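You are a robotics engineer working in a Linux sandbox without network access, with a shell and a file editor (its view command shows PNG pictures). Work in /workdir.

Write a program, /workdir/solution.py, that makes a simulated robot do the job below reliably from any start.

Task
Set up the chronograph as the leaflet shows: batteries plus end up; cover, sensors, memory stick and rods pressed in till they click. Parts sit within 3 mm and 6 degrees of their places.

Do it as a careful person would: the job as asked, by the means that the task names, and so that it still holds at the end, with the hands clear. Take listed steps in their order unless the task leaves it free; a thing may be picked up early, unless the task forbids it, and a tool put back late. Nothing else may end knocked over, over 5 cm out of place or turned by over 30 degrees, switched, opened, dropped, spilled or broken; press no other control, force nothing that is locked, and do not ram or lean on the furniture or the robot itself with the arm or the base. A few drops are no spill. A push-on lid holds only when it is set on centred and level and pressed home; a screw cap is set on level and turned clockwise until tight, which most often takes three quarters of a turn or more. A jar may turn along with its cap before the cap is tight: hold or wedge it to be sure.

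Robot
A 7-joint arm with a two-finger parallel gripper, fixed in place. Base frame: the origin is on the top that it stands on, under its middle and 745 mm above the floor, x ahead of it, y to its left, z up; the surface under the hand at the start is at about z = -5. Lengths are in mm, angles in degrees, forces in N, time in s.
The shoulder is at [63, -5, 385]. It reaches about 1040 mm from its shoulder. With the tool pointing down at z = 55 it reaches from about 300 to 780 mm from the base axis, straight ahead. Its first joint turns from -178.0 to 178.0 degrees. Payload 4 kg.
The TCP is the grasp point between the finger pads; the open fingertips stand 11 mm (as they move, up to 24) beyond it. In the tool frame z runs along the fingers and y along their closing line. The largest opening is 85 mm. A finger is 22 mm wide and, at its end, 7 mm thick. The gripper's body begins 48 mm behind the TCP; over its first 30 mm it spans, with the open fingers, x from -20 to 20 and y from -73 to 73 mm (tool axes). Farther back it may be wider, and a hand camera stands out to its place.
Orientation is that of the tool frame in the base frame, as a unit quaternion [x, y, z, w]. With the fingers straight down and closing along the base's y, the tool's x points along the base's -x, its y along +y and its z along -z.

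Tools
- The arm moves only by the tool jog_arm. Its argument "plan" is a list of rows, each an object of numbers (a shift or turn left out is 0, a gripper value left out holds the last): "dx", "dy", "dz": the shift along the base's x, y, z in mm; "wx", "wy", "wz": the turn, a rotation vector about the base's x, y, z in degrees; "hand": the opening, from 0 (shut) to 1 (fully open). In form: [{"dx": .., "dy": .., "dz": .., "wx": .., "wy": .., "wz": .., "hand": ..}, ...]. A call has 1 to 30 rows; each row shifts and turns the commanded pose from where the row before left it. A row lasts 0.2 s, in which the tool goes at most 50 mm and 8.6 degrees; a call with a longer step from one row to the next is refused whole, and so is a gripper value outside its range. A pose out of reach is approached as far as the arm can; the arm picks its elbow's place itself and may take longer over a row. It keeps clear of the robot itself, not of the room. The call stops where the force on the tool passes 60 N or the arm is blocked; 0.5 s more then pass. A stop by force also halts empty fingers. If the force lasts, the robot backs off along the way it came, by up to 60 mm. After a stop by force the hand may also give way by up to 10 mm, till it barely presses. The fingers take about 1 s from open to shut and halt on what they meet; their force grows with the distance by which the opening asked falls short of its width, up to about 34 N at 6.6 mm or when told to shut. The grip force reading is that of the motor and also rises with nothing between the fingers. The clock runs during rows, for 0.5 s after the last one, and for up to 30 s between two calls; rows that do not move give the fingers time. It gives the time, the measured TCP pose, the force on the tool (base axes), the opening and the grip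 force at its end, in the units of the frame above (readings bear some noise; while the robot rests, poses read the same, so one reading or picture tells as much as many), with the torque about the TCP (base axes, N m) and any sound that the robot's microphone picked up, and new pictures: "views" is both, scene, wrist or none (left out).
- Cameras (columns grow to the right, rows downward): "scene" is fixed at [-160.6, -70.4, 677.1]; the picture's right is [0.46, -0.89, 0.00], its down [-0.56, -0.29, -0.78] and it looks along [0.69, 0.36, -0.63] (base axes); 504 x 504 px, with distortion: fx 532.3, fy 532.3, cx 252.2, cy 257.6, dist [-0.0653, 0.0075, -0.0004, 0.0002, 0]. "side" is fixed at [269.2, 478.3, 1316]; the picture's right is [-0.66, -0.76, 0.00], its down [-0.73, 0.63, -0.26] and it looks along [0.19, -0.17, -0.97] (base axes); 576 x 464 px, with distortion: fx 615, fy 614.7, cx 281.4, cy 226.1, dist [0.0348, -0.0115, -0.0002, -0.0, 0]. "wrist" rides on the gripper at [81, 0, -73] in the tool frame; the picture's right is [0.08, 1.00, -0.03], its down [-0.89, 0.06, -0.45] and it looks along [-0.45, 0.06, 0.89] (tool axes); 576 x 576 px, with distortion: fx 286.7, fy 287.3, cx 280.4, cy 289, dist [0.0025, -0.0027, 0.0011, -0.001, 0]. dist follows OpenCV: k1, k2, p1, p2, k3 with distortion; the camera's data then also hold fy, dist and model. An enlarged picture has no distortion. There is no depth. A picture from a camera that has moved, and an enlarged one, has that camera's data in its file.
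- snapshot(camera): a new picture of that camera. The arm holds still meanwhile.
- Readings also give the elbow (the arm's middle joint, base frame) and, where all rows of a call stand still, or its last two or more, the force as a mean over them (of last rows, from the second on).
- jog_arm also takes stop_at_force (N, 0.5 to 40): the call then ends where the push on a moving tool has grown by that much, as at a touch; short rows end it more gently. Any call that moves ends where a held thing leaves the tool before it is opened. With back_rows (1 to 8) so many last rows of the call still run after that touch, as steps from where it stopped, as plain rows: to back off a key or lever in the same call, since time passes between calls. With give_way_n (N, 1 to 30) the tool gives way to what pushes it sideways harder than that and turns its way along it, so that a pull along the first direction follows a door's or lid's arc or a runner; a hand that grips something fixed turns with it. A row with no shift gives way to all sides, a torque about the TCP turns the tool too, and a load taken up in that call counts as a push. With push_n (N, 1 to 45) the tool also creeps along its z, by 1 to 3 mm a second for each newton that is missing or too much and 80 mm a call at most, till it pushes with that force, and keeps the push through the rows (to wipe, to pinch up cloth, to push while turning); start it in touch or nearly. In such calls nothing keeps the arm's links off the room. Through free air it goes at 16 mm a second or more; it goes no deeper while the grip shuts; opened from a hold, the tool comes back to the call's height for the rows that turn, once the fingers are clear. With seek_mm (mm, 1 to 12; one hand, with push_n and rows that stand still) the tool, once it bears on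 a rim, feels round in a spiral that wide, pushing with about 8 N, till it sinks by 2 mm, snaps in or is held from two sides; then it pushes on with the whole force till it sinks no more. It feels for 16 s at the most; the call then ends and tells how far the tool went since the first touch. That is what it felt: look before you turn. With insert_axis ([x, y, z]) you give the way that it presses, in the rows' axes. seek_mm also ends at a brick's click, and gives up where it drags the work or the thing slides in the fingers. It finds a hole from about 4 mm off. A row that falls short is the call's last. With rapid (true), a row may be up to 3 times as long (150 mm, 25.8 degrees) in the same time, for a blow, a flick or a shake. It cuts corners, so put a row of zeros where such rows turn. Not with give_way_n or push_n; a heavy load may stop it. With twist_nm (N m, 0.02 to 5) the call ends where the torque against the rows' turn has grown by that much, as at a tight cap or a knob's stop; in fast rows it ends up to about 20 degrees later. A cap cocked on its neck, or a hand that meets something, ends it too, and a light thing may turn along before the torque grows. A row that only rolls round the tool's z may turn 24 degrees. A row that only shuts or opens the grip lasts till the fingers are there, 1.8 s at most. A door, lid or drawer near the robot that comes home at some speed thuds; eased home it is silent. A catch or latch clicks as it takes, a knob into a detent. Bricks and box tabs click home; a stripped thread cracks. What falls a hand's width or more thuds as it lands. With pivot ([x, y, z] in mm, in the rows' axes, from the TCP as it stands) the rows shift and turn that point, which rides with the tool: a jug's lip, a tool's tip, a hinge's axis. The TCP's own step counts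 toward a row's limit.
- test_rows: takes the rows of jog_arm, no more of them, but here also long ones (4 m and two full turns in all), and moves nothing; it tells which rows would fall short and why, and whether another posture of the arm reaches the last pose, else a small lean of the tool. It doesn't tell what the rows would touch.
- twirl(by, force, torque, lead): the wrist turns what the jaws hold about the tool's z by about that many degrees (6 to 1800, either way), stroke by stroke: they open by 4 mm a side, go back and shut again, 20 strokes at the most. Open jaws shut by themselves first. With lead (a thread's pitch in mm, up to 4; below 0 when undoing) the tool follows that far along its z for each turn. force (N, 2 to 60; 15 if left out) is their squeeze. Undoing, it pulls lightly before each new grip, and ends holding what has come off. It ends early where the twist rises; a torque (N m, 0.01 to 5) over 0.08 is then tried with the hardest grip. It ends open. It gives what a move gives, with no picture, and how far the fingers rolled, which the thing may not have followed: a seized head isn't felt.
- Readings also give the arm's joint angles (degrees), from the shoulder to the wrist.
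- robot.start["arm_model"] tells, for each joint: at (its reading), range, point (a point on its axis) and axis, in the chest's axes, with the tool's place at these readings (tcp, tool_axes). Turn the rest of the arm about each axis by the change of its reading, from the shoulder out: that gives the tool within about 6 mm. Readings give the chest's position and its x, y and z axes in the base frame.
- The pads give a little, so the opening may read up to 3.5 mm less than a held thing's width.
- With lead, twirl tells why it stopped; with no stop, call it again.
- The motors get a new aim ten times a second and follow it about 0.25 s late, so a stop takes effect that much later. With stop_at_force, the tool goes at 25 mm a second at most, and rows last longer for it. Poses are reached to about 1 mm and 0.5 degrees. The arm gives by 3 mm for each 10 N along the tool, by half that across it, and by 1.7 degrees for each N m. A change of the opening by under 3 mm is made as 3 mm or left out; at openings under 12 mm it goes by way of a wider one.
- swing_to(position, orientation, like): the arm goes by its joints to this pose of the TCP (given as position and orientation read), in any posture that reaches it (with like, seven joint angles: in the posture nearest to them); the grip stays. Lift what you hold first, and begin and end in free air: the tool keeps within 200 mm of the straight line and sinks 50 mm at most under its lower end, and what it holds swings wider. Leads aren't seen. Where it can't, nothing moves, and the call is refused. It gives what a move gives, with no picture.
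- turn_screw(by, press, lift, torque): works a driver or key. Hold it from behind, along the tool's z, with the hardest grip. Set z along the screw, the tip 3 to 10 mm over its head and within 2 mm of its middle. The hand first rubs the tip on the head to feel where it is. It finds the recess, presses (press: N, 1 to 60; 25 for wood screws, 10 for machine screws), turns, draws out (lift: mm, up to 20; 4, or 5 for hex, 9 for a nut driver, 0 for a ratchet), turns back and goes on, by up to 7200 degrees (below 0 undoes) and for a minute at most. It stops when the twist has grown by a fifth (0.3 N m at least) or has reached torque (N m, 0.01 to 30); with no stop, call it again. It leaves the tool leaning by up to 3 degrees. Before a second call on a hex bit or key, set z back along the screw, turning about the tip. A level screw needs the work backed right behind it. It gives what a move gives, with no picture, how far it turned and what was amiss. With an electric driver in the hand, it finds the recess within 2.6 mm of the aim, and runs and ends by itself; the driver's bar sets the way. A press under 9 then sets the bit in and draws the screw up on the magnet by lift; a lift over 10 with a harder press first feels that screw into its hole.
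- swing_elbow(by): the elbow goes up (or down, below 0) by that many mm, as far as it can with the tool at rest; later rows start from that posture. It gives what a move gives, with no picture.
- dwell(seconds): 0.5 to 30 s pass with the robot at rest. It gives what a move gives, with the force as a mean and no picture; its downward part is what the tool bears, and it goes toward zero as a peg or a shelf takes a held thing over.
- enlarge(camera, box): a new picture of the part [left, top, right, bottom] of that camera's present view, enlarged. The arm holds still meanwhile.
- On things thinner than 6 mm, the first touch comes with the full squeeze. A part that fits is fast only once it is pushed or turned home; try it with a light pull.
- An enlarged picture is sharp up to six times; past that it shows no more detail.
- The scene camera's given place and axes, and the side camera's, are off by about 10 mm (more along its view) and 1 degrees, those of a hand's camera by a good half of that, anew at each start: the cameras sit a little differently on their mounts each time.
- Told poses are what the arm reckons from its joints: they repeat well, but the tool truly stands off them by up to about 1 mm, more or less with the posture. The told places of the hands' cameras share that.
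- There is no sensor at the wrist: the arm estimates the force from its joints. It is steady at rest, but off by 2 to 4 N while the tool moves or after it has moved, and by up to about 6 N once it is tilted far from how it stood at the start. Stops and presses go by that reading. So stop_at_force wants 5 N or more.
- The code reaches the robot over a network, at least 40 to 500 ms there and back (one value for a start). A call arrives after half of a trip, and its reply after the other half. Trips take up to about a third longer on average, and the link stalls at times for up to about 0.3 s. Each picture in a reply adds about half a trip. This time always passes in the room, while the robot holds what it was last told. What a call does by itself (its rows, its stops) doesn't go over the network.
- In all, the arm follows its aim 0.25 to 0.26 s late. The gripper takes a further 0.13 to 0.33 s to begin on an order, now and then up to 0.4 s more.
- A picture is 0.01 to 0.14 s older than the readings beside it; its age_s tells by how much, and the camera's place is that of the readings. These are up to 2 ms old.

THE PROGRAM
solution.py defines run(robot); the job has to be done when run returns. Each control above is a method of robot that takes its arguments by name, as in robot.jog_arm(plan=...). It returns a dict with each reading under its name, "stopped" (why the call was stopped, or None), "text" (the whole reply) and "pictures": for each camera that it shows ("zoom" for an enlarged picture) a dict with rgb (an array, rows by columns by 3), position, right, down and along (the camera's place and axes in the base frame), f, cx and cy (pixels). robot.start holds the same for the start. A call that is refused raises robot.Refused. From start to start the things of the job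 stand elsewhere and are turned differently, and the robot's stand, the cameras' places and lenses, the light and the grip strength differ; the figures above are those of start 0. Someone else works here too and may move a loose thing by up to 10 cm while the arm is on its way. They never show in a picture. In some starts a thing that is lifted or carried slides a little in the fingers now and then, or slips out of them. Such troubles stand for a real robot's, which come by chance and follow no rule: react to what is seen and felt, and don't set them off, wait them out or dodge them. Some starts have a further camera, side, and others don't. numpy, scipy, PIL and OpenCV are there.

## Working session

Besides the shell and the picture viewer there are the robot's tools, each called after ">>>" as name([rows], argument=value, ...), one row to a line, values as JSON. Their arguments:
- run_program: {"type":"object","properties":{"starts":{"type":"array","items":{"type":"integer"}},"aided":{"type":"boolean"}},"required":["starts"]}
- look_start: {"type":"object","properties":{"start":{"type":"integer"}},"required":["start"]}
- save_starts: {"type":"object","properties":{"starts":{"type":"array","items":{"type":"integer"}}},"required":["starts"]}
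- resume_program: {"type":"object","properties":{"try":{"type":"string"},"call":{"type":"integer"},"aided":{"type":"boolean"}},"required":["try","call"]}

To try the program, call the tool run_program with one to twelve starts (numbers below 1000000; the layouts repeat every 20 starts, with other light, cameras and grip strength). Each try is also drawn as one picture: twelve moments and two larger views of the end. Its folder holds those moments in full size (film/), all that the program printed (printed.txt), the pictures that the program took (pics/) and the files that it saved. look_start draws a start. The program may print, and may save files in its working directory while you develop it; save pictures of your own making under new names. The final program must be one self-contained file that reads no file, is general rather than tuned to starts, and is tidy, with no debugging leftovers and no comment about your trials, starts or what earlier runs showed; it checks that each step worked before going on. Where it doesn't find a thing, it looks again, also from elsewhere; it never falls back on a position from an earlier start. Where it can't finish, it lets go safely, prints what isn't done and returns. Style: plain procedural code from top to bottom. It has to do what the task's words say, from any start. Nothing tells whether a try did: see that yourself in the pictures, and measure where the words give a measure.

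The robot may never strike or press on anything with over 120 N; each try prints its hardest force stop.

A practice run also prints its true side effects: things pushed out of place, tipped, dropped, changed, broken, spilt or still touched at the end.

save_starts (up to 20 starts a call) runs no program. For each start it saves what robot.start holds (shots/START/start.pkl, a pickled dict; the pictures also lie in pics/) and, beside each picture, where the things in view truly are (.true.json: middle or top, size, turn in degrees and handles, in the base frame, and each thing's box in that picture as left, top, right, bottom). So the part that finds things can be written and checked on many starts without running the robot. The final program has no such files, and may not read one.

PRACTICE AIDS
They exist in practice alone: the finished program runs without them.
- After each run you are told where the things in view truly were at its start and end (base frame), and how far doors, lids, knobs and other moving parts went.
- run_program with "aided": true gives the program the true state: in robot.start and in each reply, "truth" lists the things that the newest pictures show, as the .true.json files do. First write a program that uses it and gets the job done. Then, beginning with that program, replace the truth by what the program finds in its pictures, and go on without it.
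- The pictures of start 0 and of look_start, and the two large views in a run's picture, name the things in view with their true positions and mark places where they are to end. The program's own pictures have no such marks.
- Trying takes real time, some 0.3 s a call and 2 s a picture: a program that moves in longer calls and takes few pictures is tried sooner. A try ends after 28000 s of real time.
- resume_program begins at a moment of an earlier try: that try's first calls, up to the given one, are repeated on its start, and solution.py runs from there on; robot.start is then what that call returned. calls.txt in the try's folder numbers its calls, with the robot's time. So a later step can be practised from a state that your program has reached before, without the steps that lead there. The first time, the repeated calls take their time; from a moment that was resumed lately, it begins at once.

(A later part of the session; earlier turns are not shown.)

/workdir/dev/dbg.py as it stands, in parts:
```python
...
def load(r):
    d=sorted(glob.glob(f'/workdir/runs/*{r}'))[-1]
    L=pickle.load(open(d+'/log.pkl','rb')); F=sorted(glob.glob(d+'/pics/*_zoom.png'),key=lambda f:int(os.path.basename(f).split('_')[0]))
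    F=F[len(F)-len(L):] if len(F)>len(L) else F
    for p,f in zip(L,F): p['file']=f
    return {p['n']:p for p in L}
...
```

```bash
cd /workdir && sed -i "s#runs/0\[12\]\[0-9\]\*#runs/0[123][0-9]*#" dev/t_ref.py && python3 dev/t_ref.py && python3 - <<'E'
import pickle,numpy as np
np.set_printoptions(suppress=True,linewidth=200)
D,F=pickle.load(open('/tmp/ref.pkl','rb'))
seen=set()
print('refused')
for d,f in zip(D,F):
    if not d[0] and (d[4],d[5]) not in seen:
        seen.add((d[4],d[5])); print(d[4][:3]+d[4][-2:],d[5],int(d[1]),d[2].round().astype(int).tolist(),d[3].round().astype(int).tolist(),f.round().astype(int).tolist())
print('ok held, big')
for d,f in zip(D,F):
    if d[0] and d[1] and f[6]>48: print(d[4][:3]+d[4][-2:],d[5],d[2].round().astype(int).tolist(),d[3].round().astype(int).tolist(),f.round().astype(int).tolist())
E
```

```text
bulge sink tilt0 tilt1 tiltmax offboth offstart endchange minq6
ok held 1102
[[  0.   0.   0.   0.   0.   0.   0.   0.   0.]
 [  0.   0.   0.   0.   0.   0.   0.   0.  12.]
 [  3.   0.  10.  10.  11.   1.   1.   1.  40.]
 [ 68.   0.  61.  61.  71.  22.  43.  43.  62.]
 [112.  14.  95.  95. 107.  41.  81.  81.  88.]
 [132.  26. 133. 133. 133.  60.  95.  95. 104.]]
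ref held 661
[[  1.   0.   0.   0.   0.   0.   0.   0.   0.]
 [  1.   0.   0.   0.   1.   0.   0.   0.   0.]
 [ 49.   0.  45.  35.  46.  17.  30.  29.   1.]
 [111.   0.  85.  81.  92.  34.  64.  64.  34.]
 [127.  19. 132. 107. 133.  53.  94.  94.  43.]
 [131.  27. 133. 154. 155.  54. 101. 101.  62.]]
ok empty 3918
[[  0.   0.   0.   0.   0.   0.   0.   0.   0.]
 [  1.   0.   0.   0.   0.   0.   0.   0.  30.]
 [ 11.   0.   1.   1.  11.   1.   1.   1.  54.]
 [ 52.   0.  26.  26.  26.  13.  24.  23.  86.]
 [107.  14.  45.  45.  47.  31.  55.  54.  90.]
 [134.  28.  86.  86.  86.  44.  67.  67. 115.]]
ref empty 16
[[  1.   0.   1.   0.   1.   0.   0.   0.  36.]
 [  1.   0.   7.   8.   8.   0.   0.   0.  38.]
 [  3.   0.  12.   8.  12.   0.   1.   1.  48.]
 [ 49.   0.  28.  26.  30.   4.   6.   4.  98.]
 [ 70.   6.  30.  26.  30.   8.   9.   7. 111.]
 [ 74.   6.  30.  26.  30.   9.   9.   7. 111.]]
refused
01120 #73 0 [40, 39, -1, 82, 14, 48, 131] [89, 24, 0, 109, 0, 61, 1] [74, 6, 15, 15, 15, 9, 9, 0, 48]
01120 #491 0 [29, 20, -2, 81, -24, 87, 110] [30, 10, 0, 36, -37, 136, 81] [45, 0, 26, 26, 29, 4, 4, 0, 87]
01120 #502 0 [68, 22, -61, 84, 7, 76, -127] [67, 23, -65, 77, 9, 83, -129] [1, 0, 15, 15, 15, 0, 0, 0, 76]
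01121 #40 0 [82, 30, -30, 106, 4, 57, -52] [72, 19, -45, 80, 1, 95, -56] [17, 0, 15, 15, 15, 0, 1, 0, 57]
01121 #65 0 [-21, 12, -3, 63, -30, 110, 96] [30, 10, 0, 36, -37, 136, 81] [50, 0, 30, 26, 30, 2, 4, 4, 110]
01121 #110 0 [-20, 12, -2, 63, -30, 111, 97] [30, 10, 0, 36, -37, 136, 81] [49, 0, 30, 26, 30, 2, 4, 4, 111]
01121 #124 0 [78, 17, -2, 115, 0, 48, -20] [89, 16, 0, 116, 0, 48, 31] [1, 0, 1, 0, 1, 0, 1, 1, 48]
01224 #55 0 [49, 20, -33, 99, 20, 52, 150] [80, 16, -15, 83, 18, 76, 113] [8, 0, 14, 15, 15, 1, 1, 1, 52]
01725 #33 0 [78, 12, -13, 133, 31, 36, -100] [80, 18, 0, 127, 9, 41, -140] [5, 0, 15, 8, 15, 4, 7, 7, 36]
01725 #34 0 [79, 13, -1, 124, 8, 50, -139] [80, 18, 0, 127, 9, 41, -140] [1, 0, 9, 8, 9, 1, 1, 1, 41]
01725 #35 0 [78, 8, -1, 120, 7, 58, -137] [80, 18, 0, 127, 9, 41, -140] [3, 0, 8, 8, 8, 0, 0, 0, 41]
01725 #36 0 [77, 12, -4, 125, 11, 47, -122] [80, 17, 0, 128, 12, 38, -123] [1, 0, 8, 8, 8, 0, 0, 0, 38]
01725 #37 0 [76, 7, -4, 121, 9, 55, -119] [80, 17, 0, 128, 12, 38, -123] [3, 0, 7, 8, 8, 0, 1, 1, 38]
01725 #332 1 [71, 15, -30, 126, 6, 50, -19] [84, 19, -15, 130, 4, 41, -16] [1, 0, 9, 10, 10, 1, 1, 1, 41]
01725 #333 1 [69, 10, -31, 122, 3, 59, -15] [84, 19, -15, 130, 4, 41, -16] [3, 0, 10, 10, 10, 0, 0, 0, 41]
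01725 #334 1 [68, 9, -31, 116, 2, 67, -14] [84, 19, -15, 130, 4, 41, -16] [7, 0, 11, 10, 11, 1, 1, 1, 41]
01725 #335 1 [79, 13, -16, 128, -1, 49, -23] [81, 19, -15, 131, 1, 40, -25] [1, 0, 10, 10, 10, 0, 0, 0, 40]
01725 #336 1 [77, 8, -17, 124, -2, 58, -22] [81, 19, -15, 131, 1, 40, -25] [3, 0, 10, 10, 10, 0, 0, 0, 40]
01725 #373 1 [75, 17, -30, 123, 12, 43, -11] [87, 20, -15, 126, 9, 34, -8] [1, 0, 0, 0, 0, 0, 0, 0, 34]
01725 #374 1 [62, 15, -44, 118, 13, 52, -13] [87, 20, -15, 126, 9, 34, -8] [4, 0, 0, 0, 1, 1, 1, 0, 34]
01725 #375 1 [74, 17, -30, 123, 12, 43, -12] [87, 20, -15, 126, 9, 34, -8] [1, 0, 0, 0, 0, 0, 0, 0, 34]
01725 #376 1 [74, 17, -31, 123, 13, 43, 3] [87, 20, -15, 126, 9, 34, 7] [2, 0, 0, 0, 0, 0, 0, 0, 34]
01725 #377 1 [62, 15, -45, 118, 13, 52, 2] [87, 20, -15, 126, 9, 34, 7] [4, 0, 0, 0, 1, 1, 1, 0, 34]
01725 #378 1 [74, 17, -31, 123, 13, 43, 3] [87, 20, -15, 126, 9, 34, -23] [2, 0, 0, 0, 0, 0, 0, 0, 34]
01725 #379 1 [74, 17, -30, 123, 12, 43, -26] [87, 20, -15, 126, 9, 34, -23] [1, 0, 0, 0, 0, 0, 0, 0, 34]
01725 #380 1 [62, 15, -44, 118, 13, 52, -27] [87, 20, -15, 126, 9, 34, -23] [4, 0, 0, 0, 1, 1, 1, 0, 34]
01725 #381 1 [74, 17, -31, 123, 12, 43, -26] [87, 20, -15, 126, 9, 34, -23] [1, 0, 1, 0, 1, 0, 1, 1, 34]
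01725 #382 1 [74, 17, -31, 123, 13, 43, 18] [87, 20, -15, 126, 9, 34, 22] [2, 0, 0, 0, 0, 0, 0, 0, 34]
01725 #383 1 [62, 15, -45, 118, 13, 52, 17] [87, 20, -15, 126, 9, 34, 22] [4, 0, 0, 0, 1, 1, 1, 0, 34]
01725 #384 1 [74, 17, -31, 123, 13, 43, 18] [87, 20, -15, 126, 9, 34, 37] [2, 0, 0, 0, 0, 0, 0, 0, 34]
01725 #385 1 [74, 17, -32, 123, 13, 43, 32] [87, 20, -15, 126, 9, 34, 37] [2, 0, 0, 0, 0, 0, 0, 0, 34]
01725 #386 1 [62, 15, -45, 119, 13, 52, 32] [87, 20, -15, 126, 9, 34, 37] [4, 0, 1, 0, 1, 1, 1, 1, 34]
01725 #387 1 [74, 17, -31, 123, 13, 43, 33] [87, 20, -15, 126, 9, 34, 37] [2, 0, 0, 0, 0, 0, 0, 0, 34]
01725 #388 1 [75, 17, -29, 123, 12, 43, -41] [87, 20, -15, 126, 9, 34, -38] [1, 0, 0, 0, 0, 0, 0, 0, 34]
01725 #389 1 [62, 15, -44, 119, 13, 51, -42] [87, 20, -15, 126, 9, 34, -38] [4, 0, 0, 0, 1, 1, 1, 0, 34]
01725 #390 1 [74, 17, -30, 123, 12, 43, -42] [87, 20, -15, 126, 9, 34, -38] [1, 0, 0, 0, 0, 0, 0, 0, 34]
01725 #391 1 [74, 17, -31, 123, 13, 43, -27] [87, 20, -15, 126, 9, 34, -23] [2, 0, 0, 0, 0, 0, 0, 0, 34]
01725 #392 1 [62, 14, -44, 118, 13, 52, -28] [87, 20, -15, 126, 9, 34, -23] [4, 0, 1, 0, 1, 1, 1, 1, 34]
01725 #393 1 [74, 17, -30, 123, 12, 43, -27] [87, 20, -15, 126, 9, 34, -23] [1, 0, 0, 0, 0, 0, 0, 0, 34]
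01725 #394 1 [75, 17, -30, 123, 12, 43, -41] [87, 20, -15, 126, 9, 34, -38] [1, 0, 0, 0, 0, 0, 0, 0, 34]
01725 #395 1 [62, 14, -44, 119, 13, 52, -42] [87, 20, -15, 126, 9, 34, -38] [4, 0, 1, 0, 1, 1, 1, 1, 34]
01725 #396 1 [74, 17, -30, 123, 12, 43, -42] [87, 20, -15, 126, 9, 34, -53] [1, 0, 0, 0, 0, 0, 0, 0, 34]
01725 #397 1 [75, 17, -30, 123, 12, 43, -56] [87, 20, -15, 126, 9, 34, -53] [1, 0, 0, 0, 0, 0, 0, 0, 34]
01725 #398 1 [62, 14, -44, 119, 13, 51, -57] [87, 20, -15, 126, 9, 34, -53] [4, 0, 1, 0, 1, 1, 1, 1, 34]
01725 #399 1 [75, 17, -30, 123, 12, 43, -56] [87, 20, -15, 126, 9, 34, -8] [1, 0, 0, 0, 0, 0, 0, 0, 34]
01725 #400 1 [73, 17, -32, 123, 13, 43, -12] [87, 20, -15, 126, 9, 34, -8] [2, 0, 0, 0, 0, 0, 0, 0, 34]
01725 #402 1 [74, 17, -31, 123, 13, 43, -12] [87, 20, -15, 126, 9, 34, -8] [2, 0, 0, 0, 0, 0, 0, 0, 34]
01725 #403 1 [75, 17, -30, 123, 12, 43, -71] [87, 20, -15, 127, 9, 34, -68] [1, 0, 0, 0, 0, 0, 0, 0, 34]
01725 #404 1 [62, 14, -44, 118, 12, 52, -71] [87, 20, -15, 127, 9, 34, -68] [4, 0, 1, 0, 1, 1, 1, 1, 34]
01725 #405 1 [74, 17, -30, 123, 12, 43, -71] [87, 20, -15, 127, 9, 34, -68] [1, 0, 0, 0, 0, 0, 0, 0, 34]
01725 #406 1 [73, 17, -32, 123, 14, 43, 2] [87, 20, -15, 126, 9, 34, 7] [2, 0, 1, 0, 1, 0, 1, 1, 34]
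01725 #407 1 [61, 15, -45, 119, 14, 52, 2] [87, 20, -15, 126, 9, 34, 7] [4, 0, 1, 0, 1, 1, 1, 1, 34]
01725 #433 1 [74, 17, -30, 123, 12, 43, 19] [87, 20, -15, 126, 9, 34, 22] [1, 0, 0, 0, 1, 0, 0, 0, 34]
01725 #434 1 [61, 15, -45, 118, 13, 52, 18] [87, 20, -15, 126, 9, 34, 22] [4, 0, 0, 0, 1, 1, 1, 0, 34]
01725 #435 1 [73, 17, -31, 123, 12, 43, 18] [87, 20, -15, 126, 9, 34, 22] [1, 0, 1, 0, 1, 0, 0, 0, 34]
01725 #436 1 [74, 17, -30, 123, 12, 43, 4] [87, 20, -15, 127, 9, 34, 8] [1, 0, 0, 0, 1, 0, 0, 0, 34]
01725 #437 1 [61, 14, -45, 118, 12, 52, 3] [87, 20, -15, 127, 9, 34, 8] [4, 0, 1, 0, 1, 1, 1, 1, 34]
01725 #438 1 [74, 17, -31, 123, 12, 43, 4] [87, 20, -15, 127, 9, 34, 8] [1, 0, 1, 0, 1, 0, 0, 0, 34]
01725 #439 1 [74, 17, -30, 123, 12, 43, -11] [87, 20, -15, 127, 9, 34, -7] [1, 0, 0, 0, 1, 0, 0, 0, 34]
01725 #440 1 [62, 14, -45, 118, 12, 52, -12] [87, 20, -15, 127, 9, 34, -7] [4, 0, 1, 0, 1, 1, 1, 1, 34]
01725 #441 1 [74, 17, -30, 123, 12, 43, -11] [87, 20, -15, 126, 9, 34, 37] [1, 0, 0, 0, 1, 0, 0, 0, 34]
01725 #442 1 [73, 17, -32, 123, 13, 43, 33] [87, 20, -15, 126, 9, 34, 37] [2, 0, 0, 0, 1, 0, 1, 0, 34]
01725 #443 1 [62, 14, -44, 118, 13, 52, 32] [87, 20, -15, 126, 9, 34, 37] [4, 0, 1, 0, 1, 1, 2, 1, 34]
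01725 #444 1 [74, 17, -31, 123, 13, 43, 33] [87, 20, -15, 127, 9, 34, -23] [2, 0, 0, 0, 0, 0, 1, 0, 34]
01725 #445 1 [76, 16, -28, 123, 11, 43, -25] [87, 20, -15, 127, 9, 34, -23] [1, 0, 0, 0, 0, 0, 0, 0, 34]
01725 #446 1 [61, 14, -45, 119, 13, 52, -27] [87, 20, -15, 127, 9, 34, -23] [4, 0, 0, 0, 1, 1, 1, 1, 34]
01725 #447 1 [74, 17, -31, 123, 12, 43, -26] [87, 20, -15, 127, 9, 34, -23] [1, 0, 1, 0, 1, 0, 0, 0, 34]
01725 #448 1 [74, 17, -30, 123, 12, 43, -41] [87, 20, -15, 127, 9, 34, -38] [1, 0, 0, 0, 1, 0, 0, 0, 34]
01725 #449 1 [62, 14, -44, 119, 12, 51, -42] [87, 20, -15, 127, 9, 34, -38] [4, 0, 1, 0, 1, 1, 1, 0, 34]
01725 #450 1 [74, 17, -30, 123, 12, 43, -41] [87, 20, -15, 127, 9, 34, -23] [1, 0, 0, 0, 1, 0, 0, 0, 34]
01725 #451 1 [74, 17, -30, 123, 12, 43, -26] [87, 20, -15, 127, 9, 34, -23] [1, 0, 0, 0, 1, 0, 0, 0, 34]
01725 #452 1 [62, 14, -44, 119, 12, 52, -27] [87, 20, -15, 127, 9, 34, -23] [4, 0, 1, 0, 1, 1, 1, 1, 34]
01725 #453 1 [74, 17, -31, 123, 12, 43, -26] [87, 20, -15, 127, 9, 34, -7] [1, 0, 1, 0, 1, 0, 0, 0, 34]
01725 #454 1 [73, 17, -31, 123, 12, 43, -12] [87, 20, -15, 127, 9, 34, -7] [1, 0, 1, 0, 1, 0, 0, 0, 34]
01725 #455 1 [61, 14, -45, 119, 12, 52, -12] [87, 20, -15, 127, 9, 34, -7] [4, 0, 1, 0, 1, 1, 1, 0, 34]
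01725 #456 1 [74, 17, -30, 123, 12, 43, -12] [87, 20, -15, 127, 9, 34, -7] [1, 0, 0, 0, 1, 0, 0, 0, 34]
01725 #457 1 [75, 17, -30, 123, 12, 43, -41] [87, 20, -15, 127, 9, 34, -38] [1, 0, 0, 0, 1, 0, 0, 0, 34]
01725 #459 1 [74, 17, -30, 123, 12, 43, -41] [87, 20, -15, 127, 9, 34, 8] [1, 0, 0, 0, 1, 0, 0, 0, 34]
01725 #460 1 [73, 17, -32, 123, 13, 43, 3] [87, 20, -15, 127, 9, 34, 8] [2, 0, 0, 0, 1, 0, 1, 0, 34]
01725 #461 1 [61, 15, -45, 118, 13, 52, 2] [87, 20, -15, 127, 9, 34, 8] [5, 0, 0, 0, 1, 1, 1, 0, 34]
01725 #462 1 [74, 17, -31, 123, 12, 43, 3] [87, 20, -15, 127, 9, 34, 8] [1, 0, 1, 0, 1, 0, 0, 0, 34]
01725 #463 1 [74, 17, -30, 123, 12, 43, -56] [87, 20, -15, 127, 9, 34, -53] [1, 0, 0, 0, 1, 0, 0, 0, 34]
01725 #464 1 [62, 14, -44, 119, 12, 51, -56] [87, 20, -15, 127, 9, 34, -53] [4, 0, 1, 0, 1, 1, 1, 0, 34]
01725 #465 1 [74, 17, -30, 123, 12, 43, -56] [87, 20, -15, 126, 9, 34, 22] [1, 0, 0, 0, 1, 0, 1, 0, 34]
01725 #466 1 [72, 17, -32, 123, 13, 43, 17] [87, 20, -15, 126, 9, 34, 22] [2, 0, 0, 0, 1, 0, 1, 0, 34]
01725 #467 1 [61, 15, -45, 118, 13, 52, 17] [87, 20, -15, 126, 9, 34, 22] [4, 0, 0, 0, 1, 1, 1, 0, 34]
01725 #495 1 [74, 17, -31, 123, 12, 43, 19] [87, 20, -15, 127, 9, 34, 23] [1, 0, 1, 0, 1, 0, 0, 0, 34]
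01725 #496 1 [61, 15, -45, 118, 13, 52, 18] [87, 20, -15, 127, 9, 34, 23] [5, 0, 0, 0, 1, 1, 1, 0, 34]
01725 #497 1 [74, 17, -31, 123, 12, 43, 19] [87, 20, -15, 127, 9, 34, 8] [1, 0, 1, 0, 1, 0, 0, 0, 34]
01725 #499 1 [61, 15, -45, 119, 13, 51, 3] [87, 20, -15, 127, 9, 34, 8] [4, 0, 0, 0, 1, 1, 1, 0, 34]
01725 #500 1 [74, 17, -30, 123, 12, 43, 5] [87, 20, -15, 127, 9, 34, 8] [1, 0, 0, 0, 1, 0, 0, 0, 34]
01725 #501 1 [73, 17, -32, 123, 13, 43, 33] [87, 20, -15, 127, 9, 34, 38] [2, 0, 0, 0, 1, 0, 1, 0, 34]
01725 #502 1 [62, 14, -45, 118, 13, 52, 33] [87, 20, -15, 127, 9, 34, 38] [5, 0, 1, 0, 1, 1, 2, 1, 34]
01725 #503 1 [73, 17, -31, 123, 13, 43, 33] [87, 20, -15, 127, 9, 34, 38] [2, 0, 0, 0, 0, 0, 1, 0, 34]
01725 #505 1 [61, 15, -45, 119, 13, 52, -12] [87, 20, -15, 127, 9, 34, -7] [4, 0, 1, 0, 1, 1, 1, 1, 34]
01725 #506 1 [74, 17, -30, 123, 12, 43, -11] [87, 20, -15, 127, 9, 34, -22] [1, 0, 0, 0, 1, 0, 0, 0, 34]
01725 #507 1 [75, 17, -30, 123, 12, 43, -26] [87, 20, -15, 127, 9, 34, -22] [1, 0, 0, 0, 1, 0, 0, 0, 34]
01725 #508 1 [62, 14, -45, 119, 13, 51, -27] [87, 20, -15, 127, 9, 34, -22] [4, 0, 1, 0, 1, 1, 1, 1, 34]
01725 #509 1 [74, 17, -30, 123, 12, 43, -26] [87, 20, -15, 127, 9, 34, -22] [1, 0, 0, 0, 1, 0, 0, 0, 34]
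01725 #510 1 [74, 17, -31, 123, 13, 43, 49] [87, 20, -15, 126, 9, 34, 53] [2, 0, 0, 0, 0, 0, 1, 0, 34]
01725 #511 1 [61, 15, -46, 118, 13, 52, 48] [87, 20, -15, 126, 9, 34, 53] [5, 0, 1, 0, 1, 1, 1, 0, 34]
01725 #512 1 [74, 17, -30, 123, 12, 43, 49] [87, 20, -15, 126, 9, 34, 53] [1, 0, 0, 0, 1, 0, 0, 0, 34]
01725 #513 1 [74, 17, -30, 123, 12, 43, 34] [87, 20, -15, 127, 9, 34, 38] [1, 0, 0, 0, 1, 0, 0, 0, 34]
01725 #514 1 [61, 14, -45, 119, 13, 52, 33] [87, 20, -15, 127, 9, 34, 38] [4, 0, 0, 0, 1, 1, 1, 1, 34]
01725 #515 1 [73, 17, -32, 123, 13, 43, 34] [87, 20, -15, 127, 9, 34, 38] [2, 0, 0, 0, 1, 0, 1, 0, 34]
01725 #516 1 [74, 17, -31, 123, 12, 43, 49] [87, 20, -15, 126, 9, 34, 53] [1, 0, 1, 0, 1, 0, 0, 0, 34]
01725 #517 1 [61, 15, -45, 118, 13, 52, 47] [87, 20, -15, 126, 9, 34, 53] [5, 0, 0, 0, 1, 1, 1, 0, 34]
01725 #518 1 [74, 17, -30, 123, 12, 43, 49] [87, 20, -15, 127, 9, 34, 23] [1, 0, 0, 0, 1, 0, 0, 0, 34]
01725 #521 1 [74, 17, -31, 123, 12, 43, 19] [87, 21, -15, 126, 9, 34, 68] [1, 0, 1, 0, 1, 0, 0, 0, 34]
01725 #522 1 [73, 17, -32, 123, 13, 43, 63] [87, 21, -15, 126, 9, 34, 68] [2, 0, 0, 0, 1, 0, 1, 0, 34]
01725 #523 1 [61, 15, -45, 119, 13, 52, 63] [87, 21, -15, 126, 9, 34, 68] [4, 0, 1, 0, 2, 1, 1, 1, 34]
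01725 #524 1 [73, 17, -32, 123, 13, 43, 63] [87, 20, -15, 127, 9, 34, 8] [2, 0, 0, 0, 1, 0, 1, 0, 34]
01725 #526 1 [61, 15, -45, 119, 13, 52, 3] [87, 20, -15, 127, 9, 34, 8] [4, 0, 1, 0, 1, 1, 1, 1, 34]
01725 #528 1 [74, 17, -30, 123, 12, 43, -10] [87, 20, -15, 127, 9, 34, -7] [1, 0, 0, 0, 1, 0, 0, 0, 34]
01725 #529 1 [61, 14, -45, 118, 13, 52, -12] [87, 20, -15, 127, 9, 34, -7] [5, 0, 1, 0, 1, 1, 1, 1, 34]
01725 #556 1 [62, 15, -45, 118, 13, 52, -27] [87, 20, -15, 126, 9, 34, -23] [4, 0, 0, 0, 1, 1, 1, 0, 34]
01725 #557 1 [74, 17, -30, 123, 13, 43, -27] [87, 20, -15, 126, 9, 34, -23] [1, 0, 0, 0, 0, 0, 1, 0, 34]
01725 #558 1 [74, 17, -32, 123, 13, 43, -13] [87, 20, -15, 126, 9, 34, -8] [2, 0, 0, 0, 0, 0, 0, 0, 34]
01725 #560 1 [74, 17, -30, 123, 13, 43, -12] [87, 20, -15, 126, 9, 34, -8] [1, 0, 0, 0, 0, 0, 1, 0, 34]
01725 #561 1 [74, 17, -31, 123, 13, 43, 2] [87, 20, -15, 127, 9, 34, 7] [2, 0, 0, 0, 0, 0, 0, 0, 34]
01725 #562 1 [62, 15, -45, 118, 13, 52, 2] [87, 20, -15, 127, 9, 34, 7] [4, 0, 0, 0, 1, 1, 1, 0, 34]
01725 #563 1 [74, 17, -31, 123, 13, 43, 2] [87, 20, -15, 126, 9, 34, -38] [2, 0, 0, 0, 0, 0, 0, 0, 34]
01725 #565 1 [62, 14, -44, 118, 13, 52, -42] [87, 20, -15, 126, 9, 34, -38] [4, 0, 1, 0, 1, 1, 1, 1, 34]
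01725 #566 1 [74, 17, -30, 123, 12, 43, -41] [87, 20, -15, 126, 9, 34, -38] [1, 0, 0, 0, 0, 0, 0, 0, 34]
01725 #567 1 [73, 17, -32, 123, 14, 43, 17] [87, 20, -15, 127, 9, 34, 22] [2, 0, 1, 0, 1, 0, 1, 1, 34]
01725 #568 1 [62, 14, -45, 118, 13, 52, 17] [87, 20, -15, 127, 9, 34, 22] [4, 0, 1, 0, 1, 1, 1, 1, 34]
01725 #569 1 [74, 17, -31, 123, 13, 43, 18] [87, 20, -15, 127, 9, 34, 22] [2, 0, 0, 0, 0, 0, 0, 0, 34]
01725 #570 1 [73, 17, -32, 123, 14, 43, 32] [87, 20, -15, 127, 9, 34, 37] [2, 0, 1, 0, 1, 0, 1, 1, 34]
01725 #571 1 [62, 15, -45, 119, 14, 52, 32] [87, 20, -15, 127, 9, 34, 37] [4, 0, 1, 0, 1, 1, 1, 1, 34]
01725 #572 1 [74, 17, -31, 123, 13, 43, 32] [87, 20, -15, 127, 9, 34, 37] [2, 0, 0, 0, 0, 0, 0, 0, 34]
01725 #574 1 [62, 15, -45, 118, 14, 52, 17] [87, 20, -15, 127, 9, 34, 22] [5, 0, 0, 0, 1, 1, 1, 0, 34]
01725 #575 1 [74, 17, -31, 123, 13, 43, 18] [87, 20, -15, 127, 9, 34, 7] [2, 0, 0, 0, 0, 0, 0, 0, 34]
01725 #576 1 [75, 17, -30, 123, 12, 43, 4] [87, 20, -15, 127, 9, 34, 7] [1, 0, 0, 0, 0, 0, 0, 0, 34]
< truncated lines 164-369 >
... 56, 56, 5]
02756 #1545 1 [14, 21, 8, 94, 102, -26, -34] [71, 45, 0, 112, 71, 49, 32] [110, 0, 61, 45, 61, 45, 89, 89, 0]
02756 #1546 1 [19, 18, 17, 83, 122, -35, -59] [45, 28, 9, 97, 94, 8, -10] [41, 0, 61, 56, 63, 16, 32, 32, 0]
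02756 #1547 1 [20, 8, 17, 83, 134, -41, -70] [14, 24, 1, 82, 58, 28, -53] [123, 0, 61, 61, 81, 27, 36, 36, 0]
02756 #1549 1 [15, 9, 11, 86, 98, -12, -61] [13, 19, 2, 84, 60, 25, -53] [36, 0, 83, 66, 84, 15, 28, 28, 0]
02756 #1550 1 [30, 10, 31, 69, 134, -24, -103] [48, 34, 15, 68, 85, 31, -31] [75, 0, 84, 83, 93, 18, 30, 30, 0]
02756 #1551 1 [25, 16, 33, 44, 143, -41, -120] [47, 33, 16, 63, 93, 16, -38] [78, 0, 85, 88, 96, 16, 27, 27, 1]
02756 #1552 1 [23, 14, 37, 24, 145, -61, -131] [42, 39, 19, 37, 87, 19, -46] [120, 0, 85, 107, 114, 12, 32, 24, 1]
02756 #1553 1 [22, 8, 33, 24, 150, -67, -132] [51, 29, 24, 61, 97, -8, -43] [80, 0, 84, 90, 94, 14, 29, 29, 8]
02756 #1554 1 [46, 26, 16, 68, 109, -9, -49] [71, 45, 0, 112, 71, 49, 32] [126, 0, 83, 45, 83, 50, 101, 101, 0]
02756 #1555 1 [56, 30, 42, 51, 123, -28, -78] [64, 34, 21, 81, 95, 11, -20] [40, 0, 82, 71, 83, 14, 27, 27, 0]
02756 #1556 1 [61, 24, 44, 57, 126, -27, -77] [38, 45, 14, 54, 55, 36, -58] [122, 0, 83, 69, 95, 32, 51, 51, 0]
02756 #1557 1 [66, 18, 46, 63, 130, -26, -78] [41, 42, 16, 57, 57, 36, -59] [126, 0, 83, 71, 95, 30, 48, 48, 0]
02756 #1558 1 [70, 11, 46, 59, 149, -33, -93] [57, 26, 31, 54, 108, 1, -80] [42, 0, 82, 103, 103, 16, 32, 32, 0]
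02756 #1559 1 [53, 21, 47, 24, 139, -58, -103] [42, 38, 24, 52, 89, 9, -32] [108, 0, 82, 94, 101, 6, 19, 13, 1]
02756 #1560 1 [58, 16, 49, 29, 143, -58, -102] [43, 37, 25, 57, 93, 5, -34] [108, 0, 83, 90, 96, 6, 15, 11, 0]
02756 #1561 1 [58, 16, 49, 29, 143, -58, -102] [43, 35, 25, 57, 93, 6, -32] [108, 0, 83, 92, 98, 6, 17, 13, 0]
02756 #1562 1 [54, 13, 44, 19, 147, -68, -107] [46, 20, 33, 37, 116, -29, -73] [33, 0, 83, 105, 105, 11, 22, 22, 29]
02756 #1563 1 [53, 10, 35, 19, 111, -30, -63] [53, 6, 30, 19, 72, 6, -20] [39, 0, 130, 154, 155, 18, 33, 33, 0]
02756 #1564 1 [54, 9, 35, 20, 112, -30, -63] [41, 35, 17, 46, 76, 23, -11] [105, 0, 130, 98, 131, 19, 35, 35, 1]
02756 #1565 1 [54, 9, 35, 20, 112, -30, -63] [43, 34, 25, 45, 63, 30, -14] [116, 0, 130, 96, 133, 25, 42, 42, 0]
02756 #1566 1 [56, -1, 18, 20, 145, -35, -80] [49, 15, 17, 27, 113, 0, -49] [35, 0, 129, 138, 138, 8, 15, 15, 0]
02756 #1568 1 [50, 14, 17, 32, 117, -4, -55] [44, 28, 16, 45, 80, 28, -22] [40, 0, 132, 105, 132, 15, 29, 29, 0]
02756 #1569 1 [51, 10, 18, 32, 142, -6, -79] [38, 36, 9, 54, 92, 33, -19] [87, 0, 133, 95, 133, 20, 39, 39, 0]
02756 #1570 1 [53, 14, 32, 19, 146, -16, -95] [40, 35, 16, 51, 94, 27, -28] [91, 0, 133, 101, 133, 17, 32, 32, 0]
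02756 #1571 1 [53, 14, 32, 19, 146, -16, -95] [41, 39, 24, 34, 81, 43, -27] [108, 0, 133, 108, 138, 17, 29, 29, 0]
02756 #1621 1 [-30, 36, -2, 128, 76, -38, -22] [19, 43, -1, 105, 59, 18, 11] [38, 3, 45, 26, 45, 28, 55, 55, 0]
02756 #1622 1 [-30, 29, -1, 127, 86, -37, -35] [21, 42, -1, 103, 63, 20, 3] [47, 0, 45, 31, 45, 28, 55, 55, 0]
02756 #1623 1 [-42, 20, 1, 131, 103, -44, -42] [13, 37, 0, 107, 73, 14, -1] [57, 0, 45, 34, 45, 28, 55, 55, 1]
02756 #1624 1 [-45, 13, 16, 130, 118, -58, -45] [18, 31, 15, 114, 81, -3, 1] [61, 0, 45, 36, 45, 28, 55, 55, 3]
02756 #1625 1 [13, 26, 7, 121, 97, -3, -8] [72, 39, 0, 111, 65, 51, 39] [60, 1, 33, 45, 45, 27, 53, 53, 0]
02756 #1626 1 [40, 24, 42, 126, 95, -17, -9] [72, 33, 0, 109, 60, 55, 48] [80, 0, 33, 45, 45, 29, 54, 54, 1]
02756 #1627 1 [56, 21, 62, 129, 106, -22, -18] [37, 45, 24, 84, 45, 41, -30] [106, 0, 32, 49, 56, 17, 25, 21, 0]
03043 #110 1 [15, -5, 0, 125, 1, -25, -3] [16, -5, 0, 125, 0, 25, -55] [29, 0, 85, 35, 85, 33, 65, 65, 0]
03043 #111 1 [16, -2, 0, 105, 3, -8, -5] [16, -2, 0, 115, 0, 33, -55] [30, 0, 85, 35, 85, 33, 65, 65, 0]
03043 #112 1 [20, -3, 4, 90, -1, 8, -1] [20, 27, 0, 121, -1, 31, 128] [118, 0, 85, 0, 85, 53, 89, 85, 8]
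03043 #145 1 [10, -5, -4, 125, 3, -25, 0] [16, -5, 0, 125, 0, 25, -49] [29, 0, 85, 35, 85, 33, 65, 65, 0]
03043 #146 1 [12, -2, -3, 105, 8, -8, -4] [16, -2, 0, 115, 0, 33, -49] [31, 0, 85, 35, 85, 33, 65, 65, 0]
03043 #147 1 [23, -4, 7, 89, -2, 9, 5] [17, 29, 0, 119, 0, 32, 130] [119, 0, 86, 0, 86, 54, 91, 86, 9]
03043 #178 1 [16, -5, 1, 125, 1, -25, 1] [16, -5, 0, 125, 0, 25, -53] [29, 0, 85, 35, 85, 33, 67, 67, 0]
03043 #179 1 [17, -2, 2, 105, 3, -8, -1] [16, -2, 0, 115, 0, 33, -53] [30, 0, 85, 35, 85, 34, 67, 67, 0]
03043 #180 1 [20, -3, 4, 89, -2, 9, 4] [20, 28, 0, 121, 0, 31, 128] [121, 0, 85, 1, 85, 53, 89, 85, 9]
03043 #219 1 [16, -5, 0, 125, 0, -25, 12] [16, -5, 0, 125, 0, 25, -32] [29, 0, 85, 35, 85, 31, 61, 61, 0]
03043 #220 1 [15, -2, -1, 105, -2, -8, 13] [16, -2, 0, 115, 0, 33, -32] [30, 0, 85, 35, 85, 31, 61, 61, 0]
03043 #246 1 [15, -5, 0, 125, 1, -25, -22] [16, -5, 0, 125, 0, 25, -65] [29, 0, 85, 35, 85, 31, 61, 61, 0]
03043 #247 1 [16, -2, 0, 105, 3, -8, -24] [16, -2, 0, 115, 0, 33, -65] [30, 0, 85, 35, 85, 31, 61, 61, 0]
03043 #248 1 [18, -6, 2, 106, 5, -5, -25] [27, 13, 1, 122, 4, 2, 41] [36, 0, 85, 43, 85, 35, 70, 70, 0]
03043 #249 1 [23, -7, 6, 104, 6, -2, -26] [37, 18, 0, 131, 1, 31, 110] [113, 0, 85, 1, 85, 54, 91, 86, 0]
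03043 #287 1 [15, -5, -1, 125, 1, -25, -30] [16, -5, 0, 125, 0, 25, 51] [29, 0, 85, 35, 85, 41, 80, 80, 0]
03043 #288 1 [16, -2, 0, 105, 4, -8, -33] [16, -2, 0, 115, 0, 33, 51] [30, 0, 85, 35, 85, 41, 80, 80, 0]
03043 #289 1 [21, -3, 6, 90, -4, 9, -25] [7, 35, 0, 112, 0, 33, -129] [113, 0, 84, 0, 84, 49, 84, 84, 9]
03043 #361 1 [11, -5, -4, 125, 2, -25, 40] [16, -5, 0, 125, 0, 25, 153] [29, 0, 85, 35, 85, 51, 98, 98, 0]
03043 #362 1 [12, -2, -4, 105, 3, -8, 39] [16, -2, 0, 115, 0, 33, 153] [30, 0, 85, 35, 85, 51, 98, 98, 0]
03043 #363 1 [17, -6, 1, 103, 7, -2, 36] [18, 19, -15, 135, 4, 31, 141] [126, 0, 85, 5, 85, 49, 83, 81, 0]
03043 #365 1 [16, 6, -8, 117, 4, 16, 83] [17, 19, -15, 136, 2, 30, 130] [34, 0, 41, 5, 41, 22, 41, 41, 16]
03043 #366 1 [12, -5, -4, 125, -2, 25, 85] [16, -5, 0, 125, 0, -25, 34] [29, 0, 35, 85, 85, 32, 63, 63, 0]
03043 #367 1 [12, -2, -4, 105, -1, 43, 84] [16, -2, 0, 115, 0, -17, 35] [31, 0, 34, 85, 85, 32, 64, 64, 1]
03043 #526 1 [16, -5, 0, 125, 0, -25, -20] [16, -5, 0, 125, 0, 25, 15] [29, 0, 85, 35, 85, 28, 57, 57, 0]
03043 #527 1 [16, -2, 0, 105, 1, -8, -21] [16, -2, 0, 115, 0, 33, 15] [30, 0, 85, 35, 85, 28, 57, 57, 0]
ok held, big
02132 #214 [3, 28, -45, 131, -111, -22, 23] [-4, 61, 0, 138, -92, 54, 23] [40, 6, 19, 56, 56, 28, 58, 58, 1]
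02133 #169 [-17, 48, 14, 136, 132, -63, 12] [16, 41, 7, 124, 58, 4, -5] [82, 17, 58, 15, 58, 29, 57, 57, 1]
02133 #227 [29, 47, -45, 135, 14, -7, 55] [43, 60, -29, 96, -1, 45, 12] [21, 0, 36, 31, 36, 27, 54, 54, 0]
02133 #228 [43, 60, -29, 96, -1, 45, 12] [56, 73, -15, 57, -15, 97, -32] [14, 0, 31, 55, 55, 25, 50, 50, 45]
02133 #417 [-35, 49, -46, 107, -19, 41, 110] [25, 52, -24, 96, -2, 62, 61] [31, 0, 45, 34, 45, 25, 50, 50, 41]
02133 #418 [25, 52, -24, 96, -2, 62, 61] [84, 55, -2, 84, 16, 84, 13] [22, 8, 34, 44, 44, 30, 57, 57, 62]
02133 #486 [-44, 47, -32, 119, -20, 41, 134] [21, 53, -15, 99, -2, 65, 74] [16, 0, 41, 38, 41, 26, 51, 51, 41]
02133 #487 [21, 53, -15, 99, -2, 65, 74] [86, 60, 1, 79, 15, 89, 15] [19, 2, 38, 50, 50, 32, 62, 62, 65]
02133 #604 [-27, 25, -46, 111, -24, 12, 55] [30, 36, -24, 103, -15, 48, 23] [56, 0, 46, 25, 46, 25, 49, 49, 12]
02133 #605 [30, 36, -24, 103, -15, 48, 23] [85, 45, -2, 95, -6, 84, -8] [37, 16, 25, 44, 44, 26, 52, 52, 48]
02133 #712 [61, 84, 17, 29, 23, 89, -120] [69, 38, 1, 98, -26, 83, -24] [46, 0, 45, 45, 45, 52, 90, 90, 83]
02133 #966 [-6, 51, -30, 91, 33, 36, -37] [19, 51, -61, 55, -5, 112, -74] [86, 0, 11, 50, 50, 29, 59, 59, 36]
02234 #515 [-28, 37, 0, 111, -69, 41, -50] [-30, 43, -1, 125, 10, -3, -15] [73, 0, 40, 15, 40, 28, 55, 55, 0]
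02234 #545 [-18, 50, 1, 105, 49, 16, -5] [-31, 39, -1, 137, 109, -51, -5] [86, 0, 19, 50, 50, 25, 51, 51, 1]
02234 #764 [23, 72, 18, 57, 14, 84, -138] [-3, 72, -15, 45, -15, 106, -37] [54, 14, 44, 51, 51, 57, 95, 95, 84]
02234 #877 [-52, 35, -16, 132, 70, -30, -15] [4, 39, -8, 114, 55, 19, 10] [29, 1, 44, 19, 44, 25, 49, 49, 1]
02235 #194 [-9, 40, -30, 133, -87, -31, -4] [-56, 63, -65, 134, -55, -13, -47] [52, 21, 17, 45, 45, 28, 57, 57, 13]
02236 #196 [-19, 46, -2, 131, 50, -42, -2] [12, 48, 6, 116, 61, 2, 11] [32, 1, 45, 16, 45, 24, 48, 48, 0]
02236 #300 [-5, 37, -8, 124, -13, 16, -19] [-31, 44, 0, 117, -74, 52, -24] [60, 2, 9, 49, 49, 24, 49, 49, 16]
02236 #595 [0, 36, 0, 121, 20, 14, -21] [24, 37, 0, 110, -27, 67, -23] [39, 1, 11, 39, 39, 25, 49, 49, 14]
02237 #199 [-54, 50, -29, 121, -26, 40, 143] [5, 52, -7, 115, 8, 42, 87] [33, 0, 45, 28, 45, 25, 49, 49, 40]
02237 #200 [5, 52, -7, 115, 8, 42, 87] [64, 55, 14, 109, 43, 45, 30] [46, 4, 28, 44, 44, 26, 53, 53, 42]
02237 #358 [0, 73, -45, 82, 31, 88, 148] [53, 63, 0, 82, 26, 75, 21] [31, 22, 46, 45, 46, 60, 90, 90, 75]
02237 #383 [-45, 55, -45, 125, -24, 23, 124] [34, 58, 0, 91, -27, 71, -19] [25, 6, 46, 45, 46, 58, 90, 90, 23]
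02237 #539 [63, 40, 16, 97, 35, 66, -130] [-31, 62, -15, 106, -46, 40, -26] [114, 1, 45, 44, 45, 49, 89, 89, 40]
02743 #108 [-35, 35, -22, 124, -59, -39, -40] [-59, 66, -30, 135, 11, -49, -135] [48, 0, 46, 46, 46, 35, 68, 68, 39]
02746 #148 [48, 51, 1, 131, -76, -44, -3] [1, 42, -6, 129, -58, 6, -13] [32, 17, 44, 11, 44, 26, 52, 52, 0]
02746 #307 [71, 46, -2, 74, 6, 100, 6] [40, 36, 0, 99, 55, 23, -15] [61, 19, 40, 36, 40, 31, 63, 63, 23]
02746 #427 [70, 26, -16, 121, 30, 78, 15] [70, 26, -11, 124, -32, 16, 23] [89, 10, 46, 21, 46, 30, 62, 62, 16]
02746 #479 [7, -11, 13, 32, 145, -90, -149] [42, 11, 4, 76, 97, -15, -149] [93, 0, 74, 91, 96, 36, 68, 68, 15]
02746 #483 [25, 13, -23, 105, 5, -38, -66] [73, 31, 0, 129, -93, -43, 27] [90, 0, 101, 46, 101, 41, 81, 81, 38]
02746 #828 [32, 73, 15, 31, 25, 97, -117] [65, 27, -2, 91, -22, 105, -27] [105, 0, 44, 48, 48, 53, 93, 93, 97]
02749 #134 [53, 14, 67, 131, 143, -24, -62] [58, 59, -1, 130, 98, 46, -11] [90, 0, 23, 45, 45, 29, 52, 52, 0]
02749 #300 [-12, 49, -8, 112, -35, 12, -19] [14, 44, 2, 130, -46, -39, 5] [27, 1, 16, 44, 44, 25, 51, 51, 1]
02749 #434 [84, 65, 46, 139, -16, -17, 105] [47, 59, 21, 134, -30, -32, 54] [13, 0, 45, 37, 45, 28, 55, 55, 17]
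02749 #435 [47, 59, 21, 134, -30, -32, 54] [14, 53, 1, 128, -42, -44, -2] [15, 0, 37, 44, 44, 28, 55, 55, 32]
02756 #396 [48, 47, -1, 99, -28, 23, 24] [40, 48, 0, 71, 33, 92, 43] [66, 0, 18, 44, 44, 29, 58, 58, 23]
02756 #599 [39, 45, 1, 105, -21, 21, 26] [34, 44, 0, 82, 36, 84, 42] [61, 0, 12, 45, 45, 28, 56, 56, 21]
02756 #657 [23, 33, 21, 124, 58, -31, 9] [68, 65, 45, 132, -12, -20, 112] [52, 7, 43, 45, 45, 39, 77, 77, 20]
02756 #1237 [41, 4, -29, 22, -148, -102, 157] [16, 23, -20, 64, -96, -24, 57] [84, 0, 56, 88, 89, 24, 48, 48, 24]
02756 #1334 [23, 35, 2, 132, -63, -37, 16] [12, 41, 1, 113, -53, 17, -10] [27, 1, 45, 20, 45, 26, 52, 52, 1]
02756 #1487 [-53, 11, 16, 128, 125, -64, -45] [12, 30, 13, 113, 86, -5, -1] [71, 0, 45, 38, 45, 28, 55, 55, 5]
02756 #1491 [62, 10, 66, 125, 142, -16, -55] [-30, 62, -1, 126, 52, -48, 10] [65, 0, 38, 44, 44, 29, 56, 56, 16]
02756 #1563 [54, 13, 44, 19, 147, -68, -107] [53, 10, 35, 19, 111, -30, -63] [40, 0, 83, 130, 130, 25, 50, 50, 30]
02756 #1625 [-45, 13, 16, 130, 118, -58, -45] [13, 26, 7, 121, 97, -3, -8] [45, 0, 45, 33, 45, 26, 53, 53, 3]
02756 #1711 [53, 53, 23, 70, -3, 72, -60] [23, 64, 0, 48, -24, 101, -35] [29, 14, 20, 41, 41, 26, 51, 51, 72]
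03043 #74 [-11, 72, 47, 41, 134, -78, 25] [1, 34, 22, 83, 68, -51, 22] [77, 0, 1, 81, 81, 43, 81, 81, 51]
03043 #75 [1, 34, 22, 83, 68, -51, 22] [14, -5, -2, 125, 0, -25, 19] [81, 0, 81, 85, 93, 35, 68, 68, 25]
03043 #76 [14, -5, -2, 125, 0, -25, 19] [13, -5, -2, 125, -1, 25, 3] [29, 0, 85, 35, 85, 26, 52, 52, 0]
03043 #109 [-29, 56, -45, 88, -135, -56, 0] [-5, 25, -21, 106, -68, -40, -1] [69, 0, 1, 67, 67, 35, 67, 67, 40]
03043 #110 [-5, 25, -21, 106, -68, -40, -1] [15, -5, 0, 125, 1, -25, -3] [53, 0, 67, 85, 85, 29, 56, 56, 25]
03043 #113 [20, -3, 4, 90, -1, 8, -1] [22, 15, 4, 106, -1, 16, -34] [33, 0, 85, 43, 85, 25, 50, 50, 8]
03043 #145 [-6, 24, -20, 115, -64, -34, 3] [10, -5, -4, 125, 3, -25, 0] [43, 0, 59, 85, 85, 28, 54, 54, 25]
03043 #148 [23, -4, 7, 89, -2, 9, 5] [17, 35, 0, 120, -1, 26, -34] [132, 0, 86, 1, 86, 44, 87, 87, 9]
03043 #178 [15, 23, 20, 124, 58, -30, 2] [16, -5, 1, 125, 1, -25, 1] [32, 0, 52, 85, 85, 26, 52, 52, 25]
03043 #181 [20, -3, 4, 89, -2, 9, 4] [21, 15, 3, 107, -3, 16, -22] [36, 0, 85, 42, 85, 24, 49, 49, 9]
03043 #218 [-2, 56, 46, 37, 132, -100, 25] [7, 26, 23, 81, 66, -63, 18] [76, 0, 12, 95, 95, 45, 83, 83, 63]
03043 #219 [7, 26, 23, 81, 66, -63, 18] [16, -5, 0, 125, 0, -25, 12] [91, 0, 95, 85, 105, 40, 77, 77, 25]
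03043 #221 [15, -2, -1, 105, -2, -8, 13] [12, 48, 14, 105, 3, 24, 11] [105, 0, 85, 12, 85, 41, 82, 82, 0]
03043 #246 [-7, 27, -21, 111, -64, -35, -21] [15, -5, 0, 125, 1, -25, -22] [46, 0, 60, 85, 85, 28, 55, 55, 25]
03043 #287 [-2, 33, 22, 90, 66, -46, -29] [15, -5, -1, 125, 1, -25, -30] [69, 0, 76, 85, 89, 32, 61, 61, 25]
03043 #290 [21, -3, 6, 90, -4, 9, -25] [6, 40, -2, 114, 2, 27, 49] [124, 0, 84, 1, 84, 48, 84, 84, 9]
03043 #329 [-36, 51, -48, 35, -147, -111, 158] [-31, 44, -44, 59, -102, -72, 141] [41, 9, 9, 50, 50, 28, 57, 57, 72]
03043 #332 [-23, 32, -45, 103, -22, 1, 125] [-19, 26, -44, 125, 41, 38, 94] [74, 0, 56, 8, 56, 28, 58, 58, 1]
03043 #361 [-1, 31, -21, 86, -69, -53, 43] [11, -5, -4, 125, 2, -25, 40] [86, 0, 82, 85, 94, 34, 63, 63, 25]
03043 #365 [18, -6, 2, 98, 6, 3, 36] [16, 6, -8, 117, 4, 16, 83] [34, 0, 85, 41, 85, 29, 58, 58, 3]
03043 #403 [-7, 29, -22, 93, -69, -49, 13] [9, -5, -6, 125, 1, -26, 12] [75, 0, 77, 86, 91, 32, 62, 62, 26]
03043 #404 [9, -5, -6, 125, 1, -26, 12] [17, -5, 0, 125, 0, 25, 1] [30, 0, 86, 35, 86, 26, 52, 52, 0]
03043 #442 [-10, 28, -23, 95, -69, -48, 17] [15, -5, -1, 125, 0, -24, 17] [76, 0, 76, 84, 89, 32, 61, 61, 24]
03043 #443 [15, -5, -1, 125, 0, -24, 17] [14, -5, -2, 125, 0, 25, -5] [28, 0, 84, 35, 84, 26, 52, 52, 0]
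03043 #483 [-14, 27, -24, 97, -69, -47, 5] [15, -5, -1, 125, 0, -25, 5] [75, 0, 75, 85, 89, 31, 61, 61, 25]
03043 #484 [15, -5, -1, 125, 0, -25, 5] [17, -5, 1, 125, 0, 25, 1] [29, 0, 85, 35, 85, 25, 50, 50, 0]
03043 #526 [-7, 38, -23, 81, -64, -45, -20] [16, -5, 0, 125, 0, -25, -20] [86, 0, 79, 85, 91, 33, 64, 64, 25]
03043 #529 [20, -3, 4, 89, 0, 9, -20] [25, 7, -3, 104, 3, 32, -4] [36, 0, 85, 37, 85, 25, 51, 51, 9]
03043 #563 [-20, 26, -20, 116, -60, -33, 34] [13, -5, -3, 125, 1, -25, 33] [54, 0, 57, 85, 85, 27, 52, 52, 25]
03043 #564 [13, -5, -3, 125, 1, -25, 33] [16, -5, 0, 125, -1, 25, 53] [29, 0, 85, 35, 85, 26, 52, 52, 0]
03044 #100 [-112, 32, -44, 134, -133, -30, 15] [-40, 13, -20, 130, -65, -27, 4] [96, 0, 0, 52, 52, 26, 52, 52, 27]
03044 #101 [-40, 13, -20, 130, -65, -27, 4] [26, -5, -4, 125, 2, -25, -5] [110, 0, 52, 85, 85, 25, 50, 50, 25]
03044 #102 [26, -5, -4, 125, 2, -25, -5] [34, -5, 3, 125, 1, 25, -5] [29, 0, 85, 35, 85, 25, 50, 50, 0]
```

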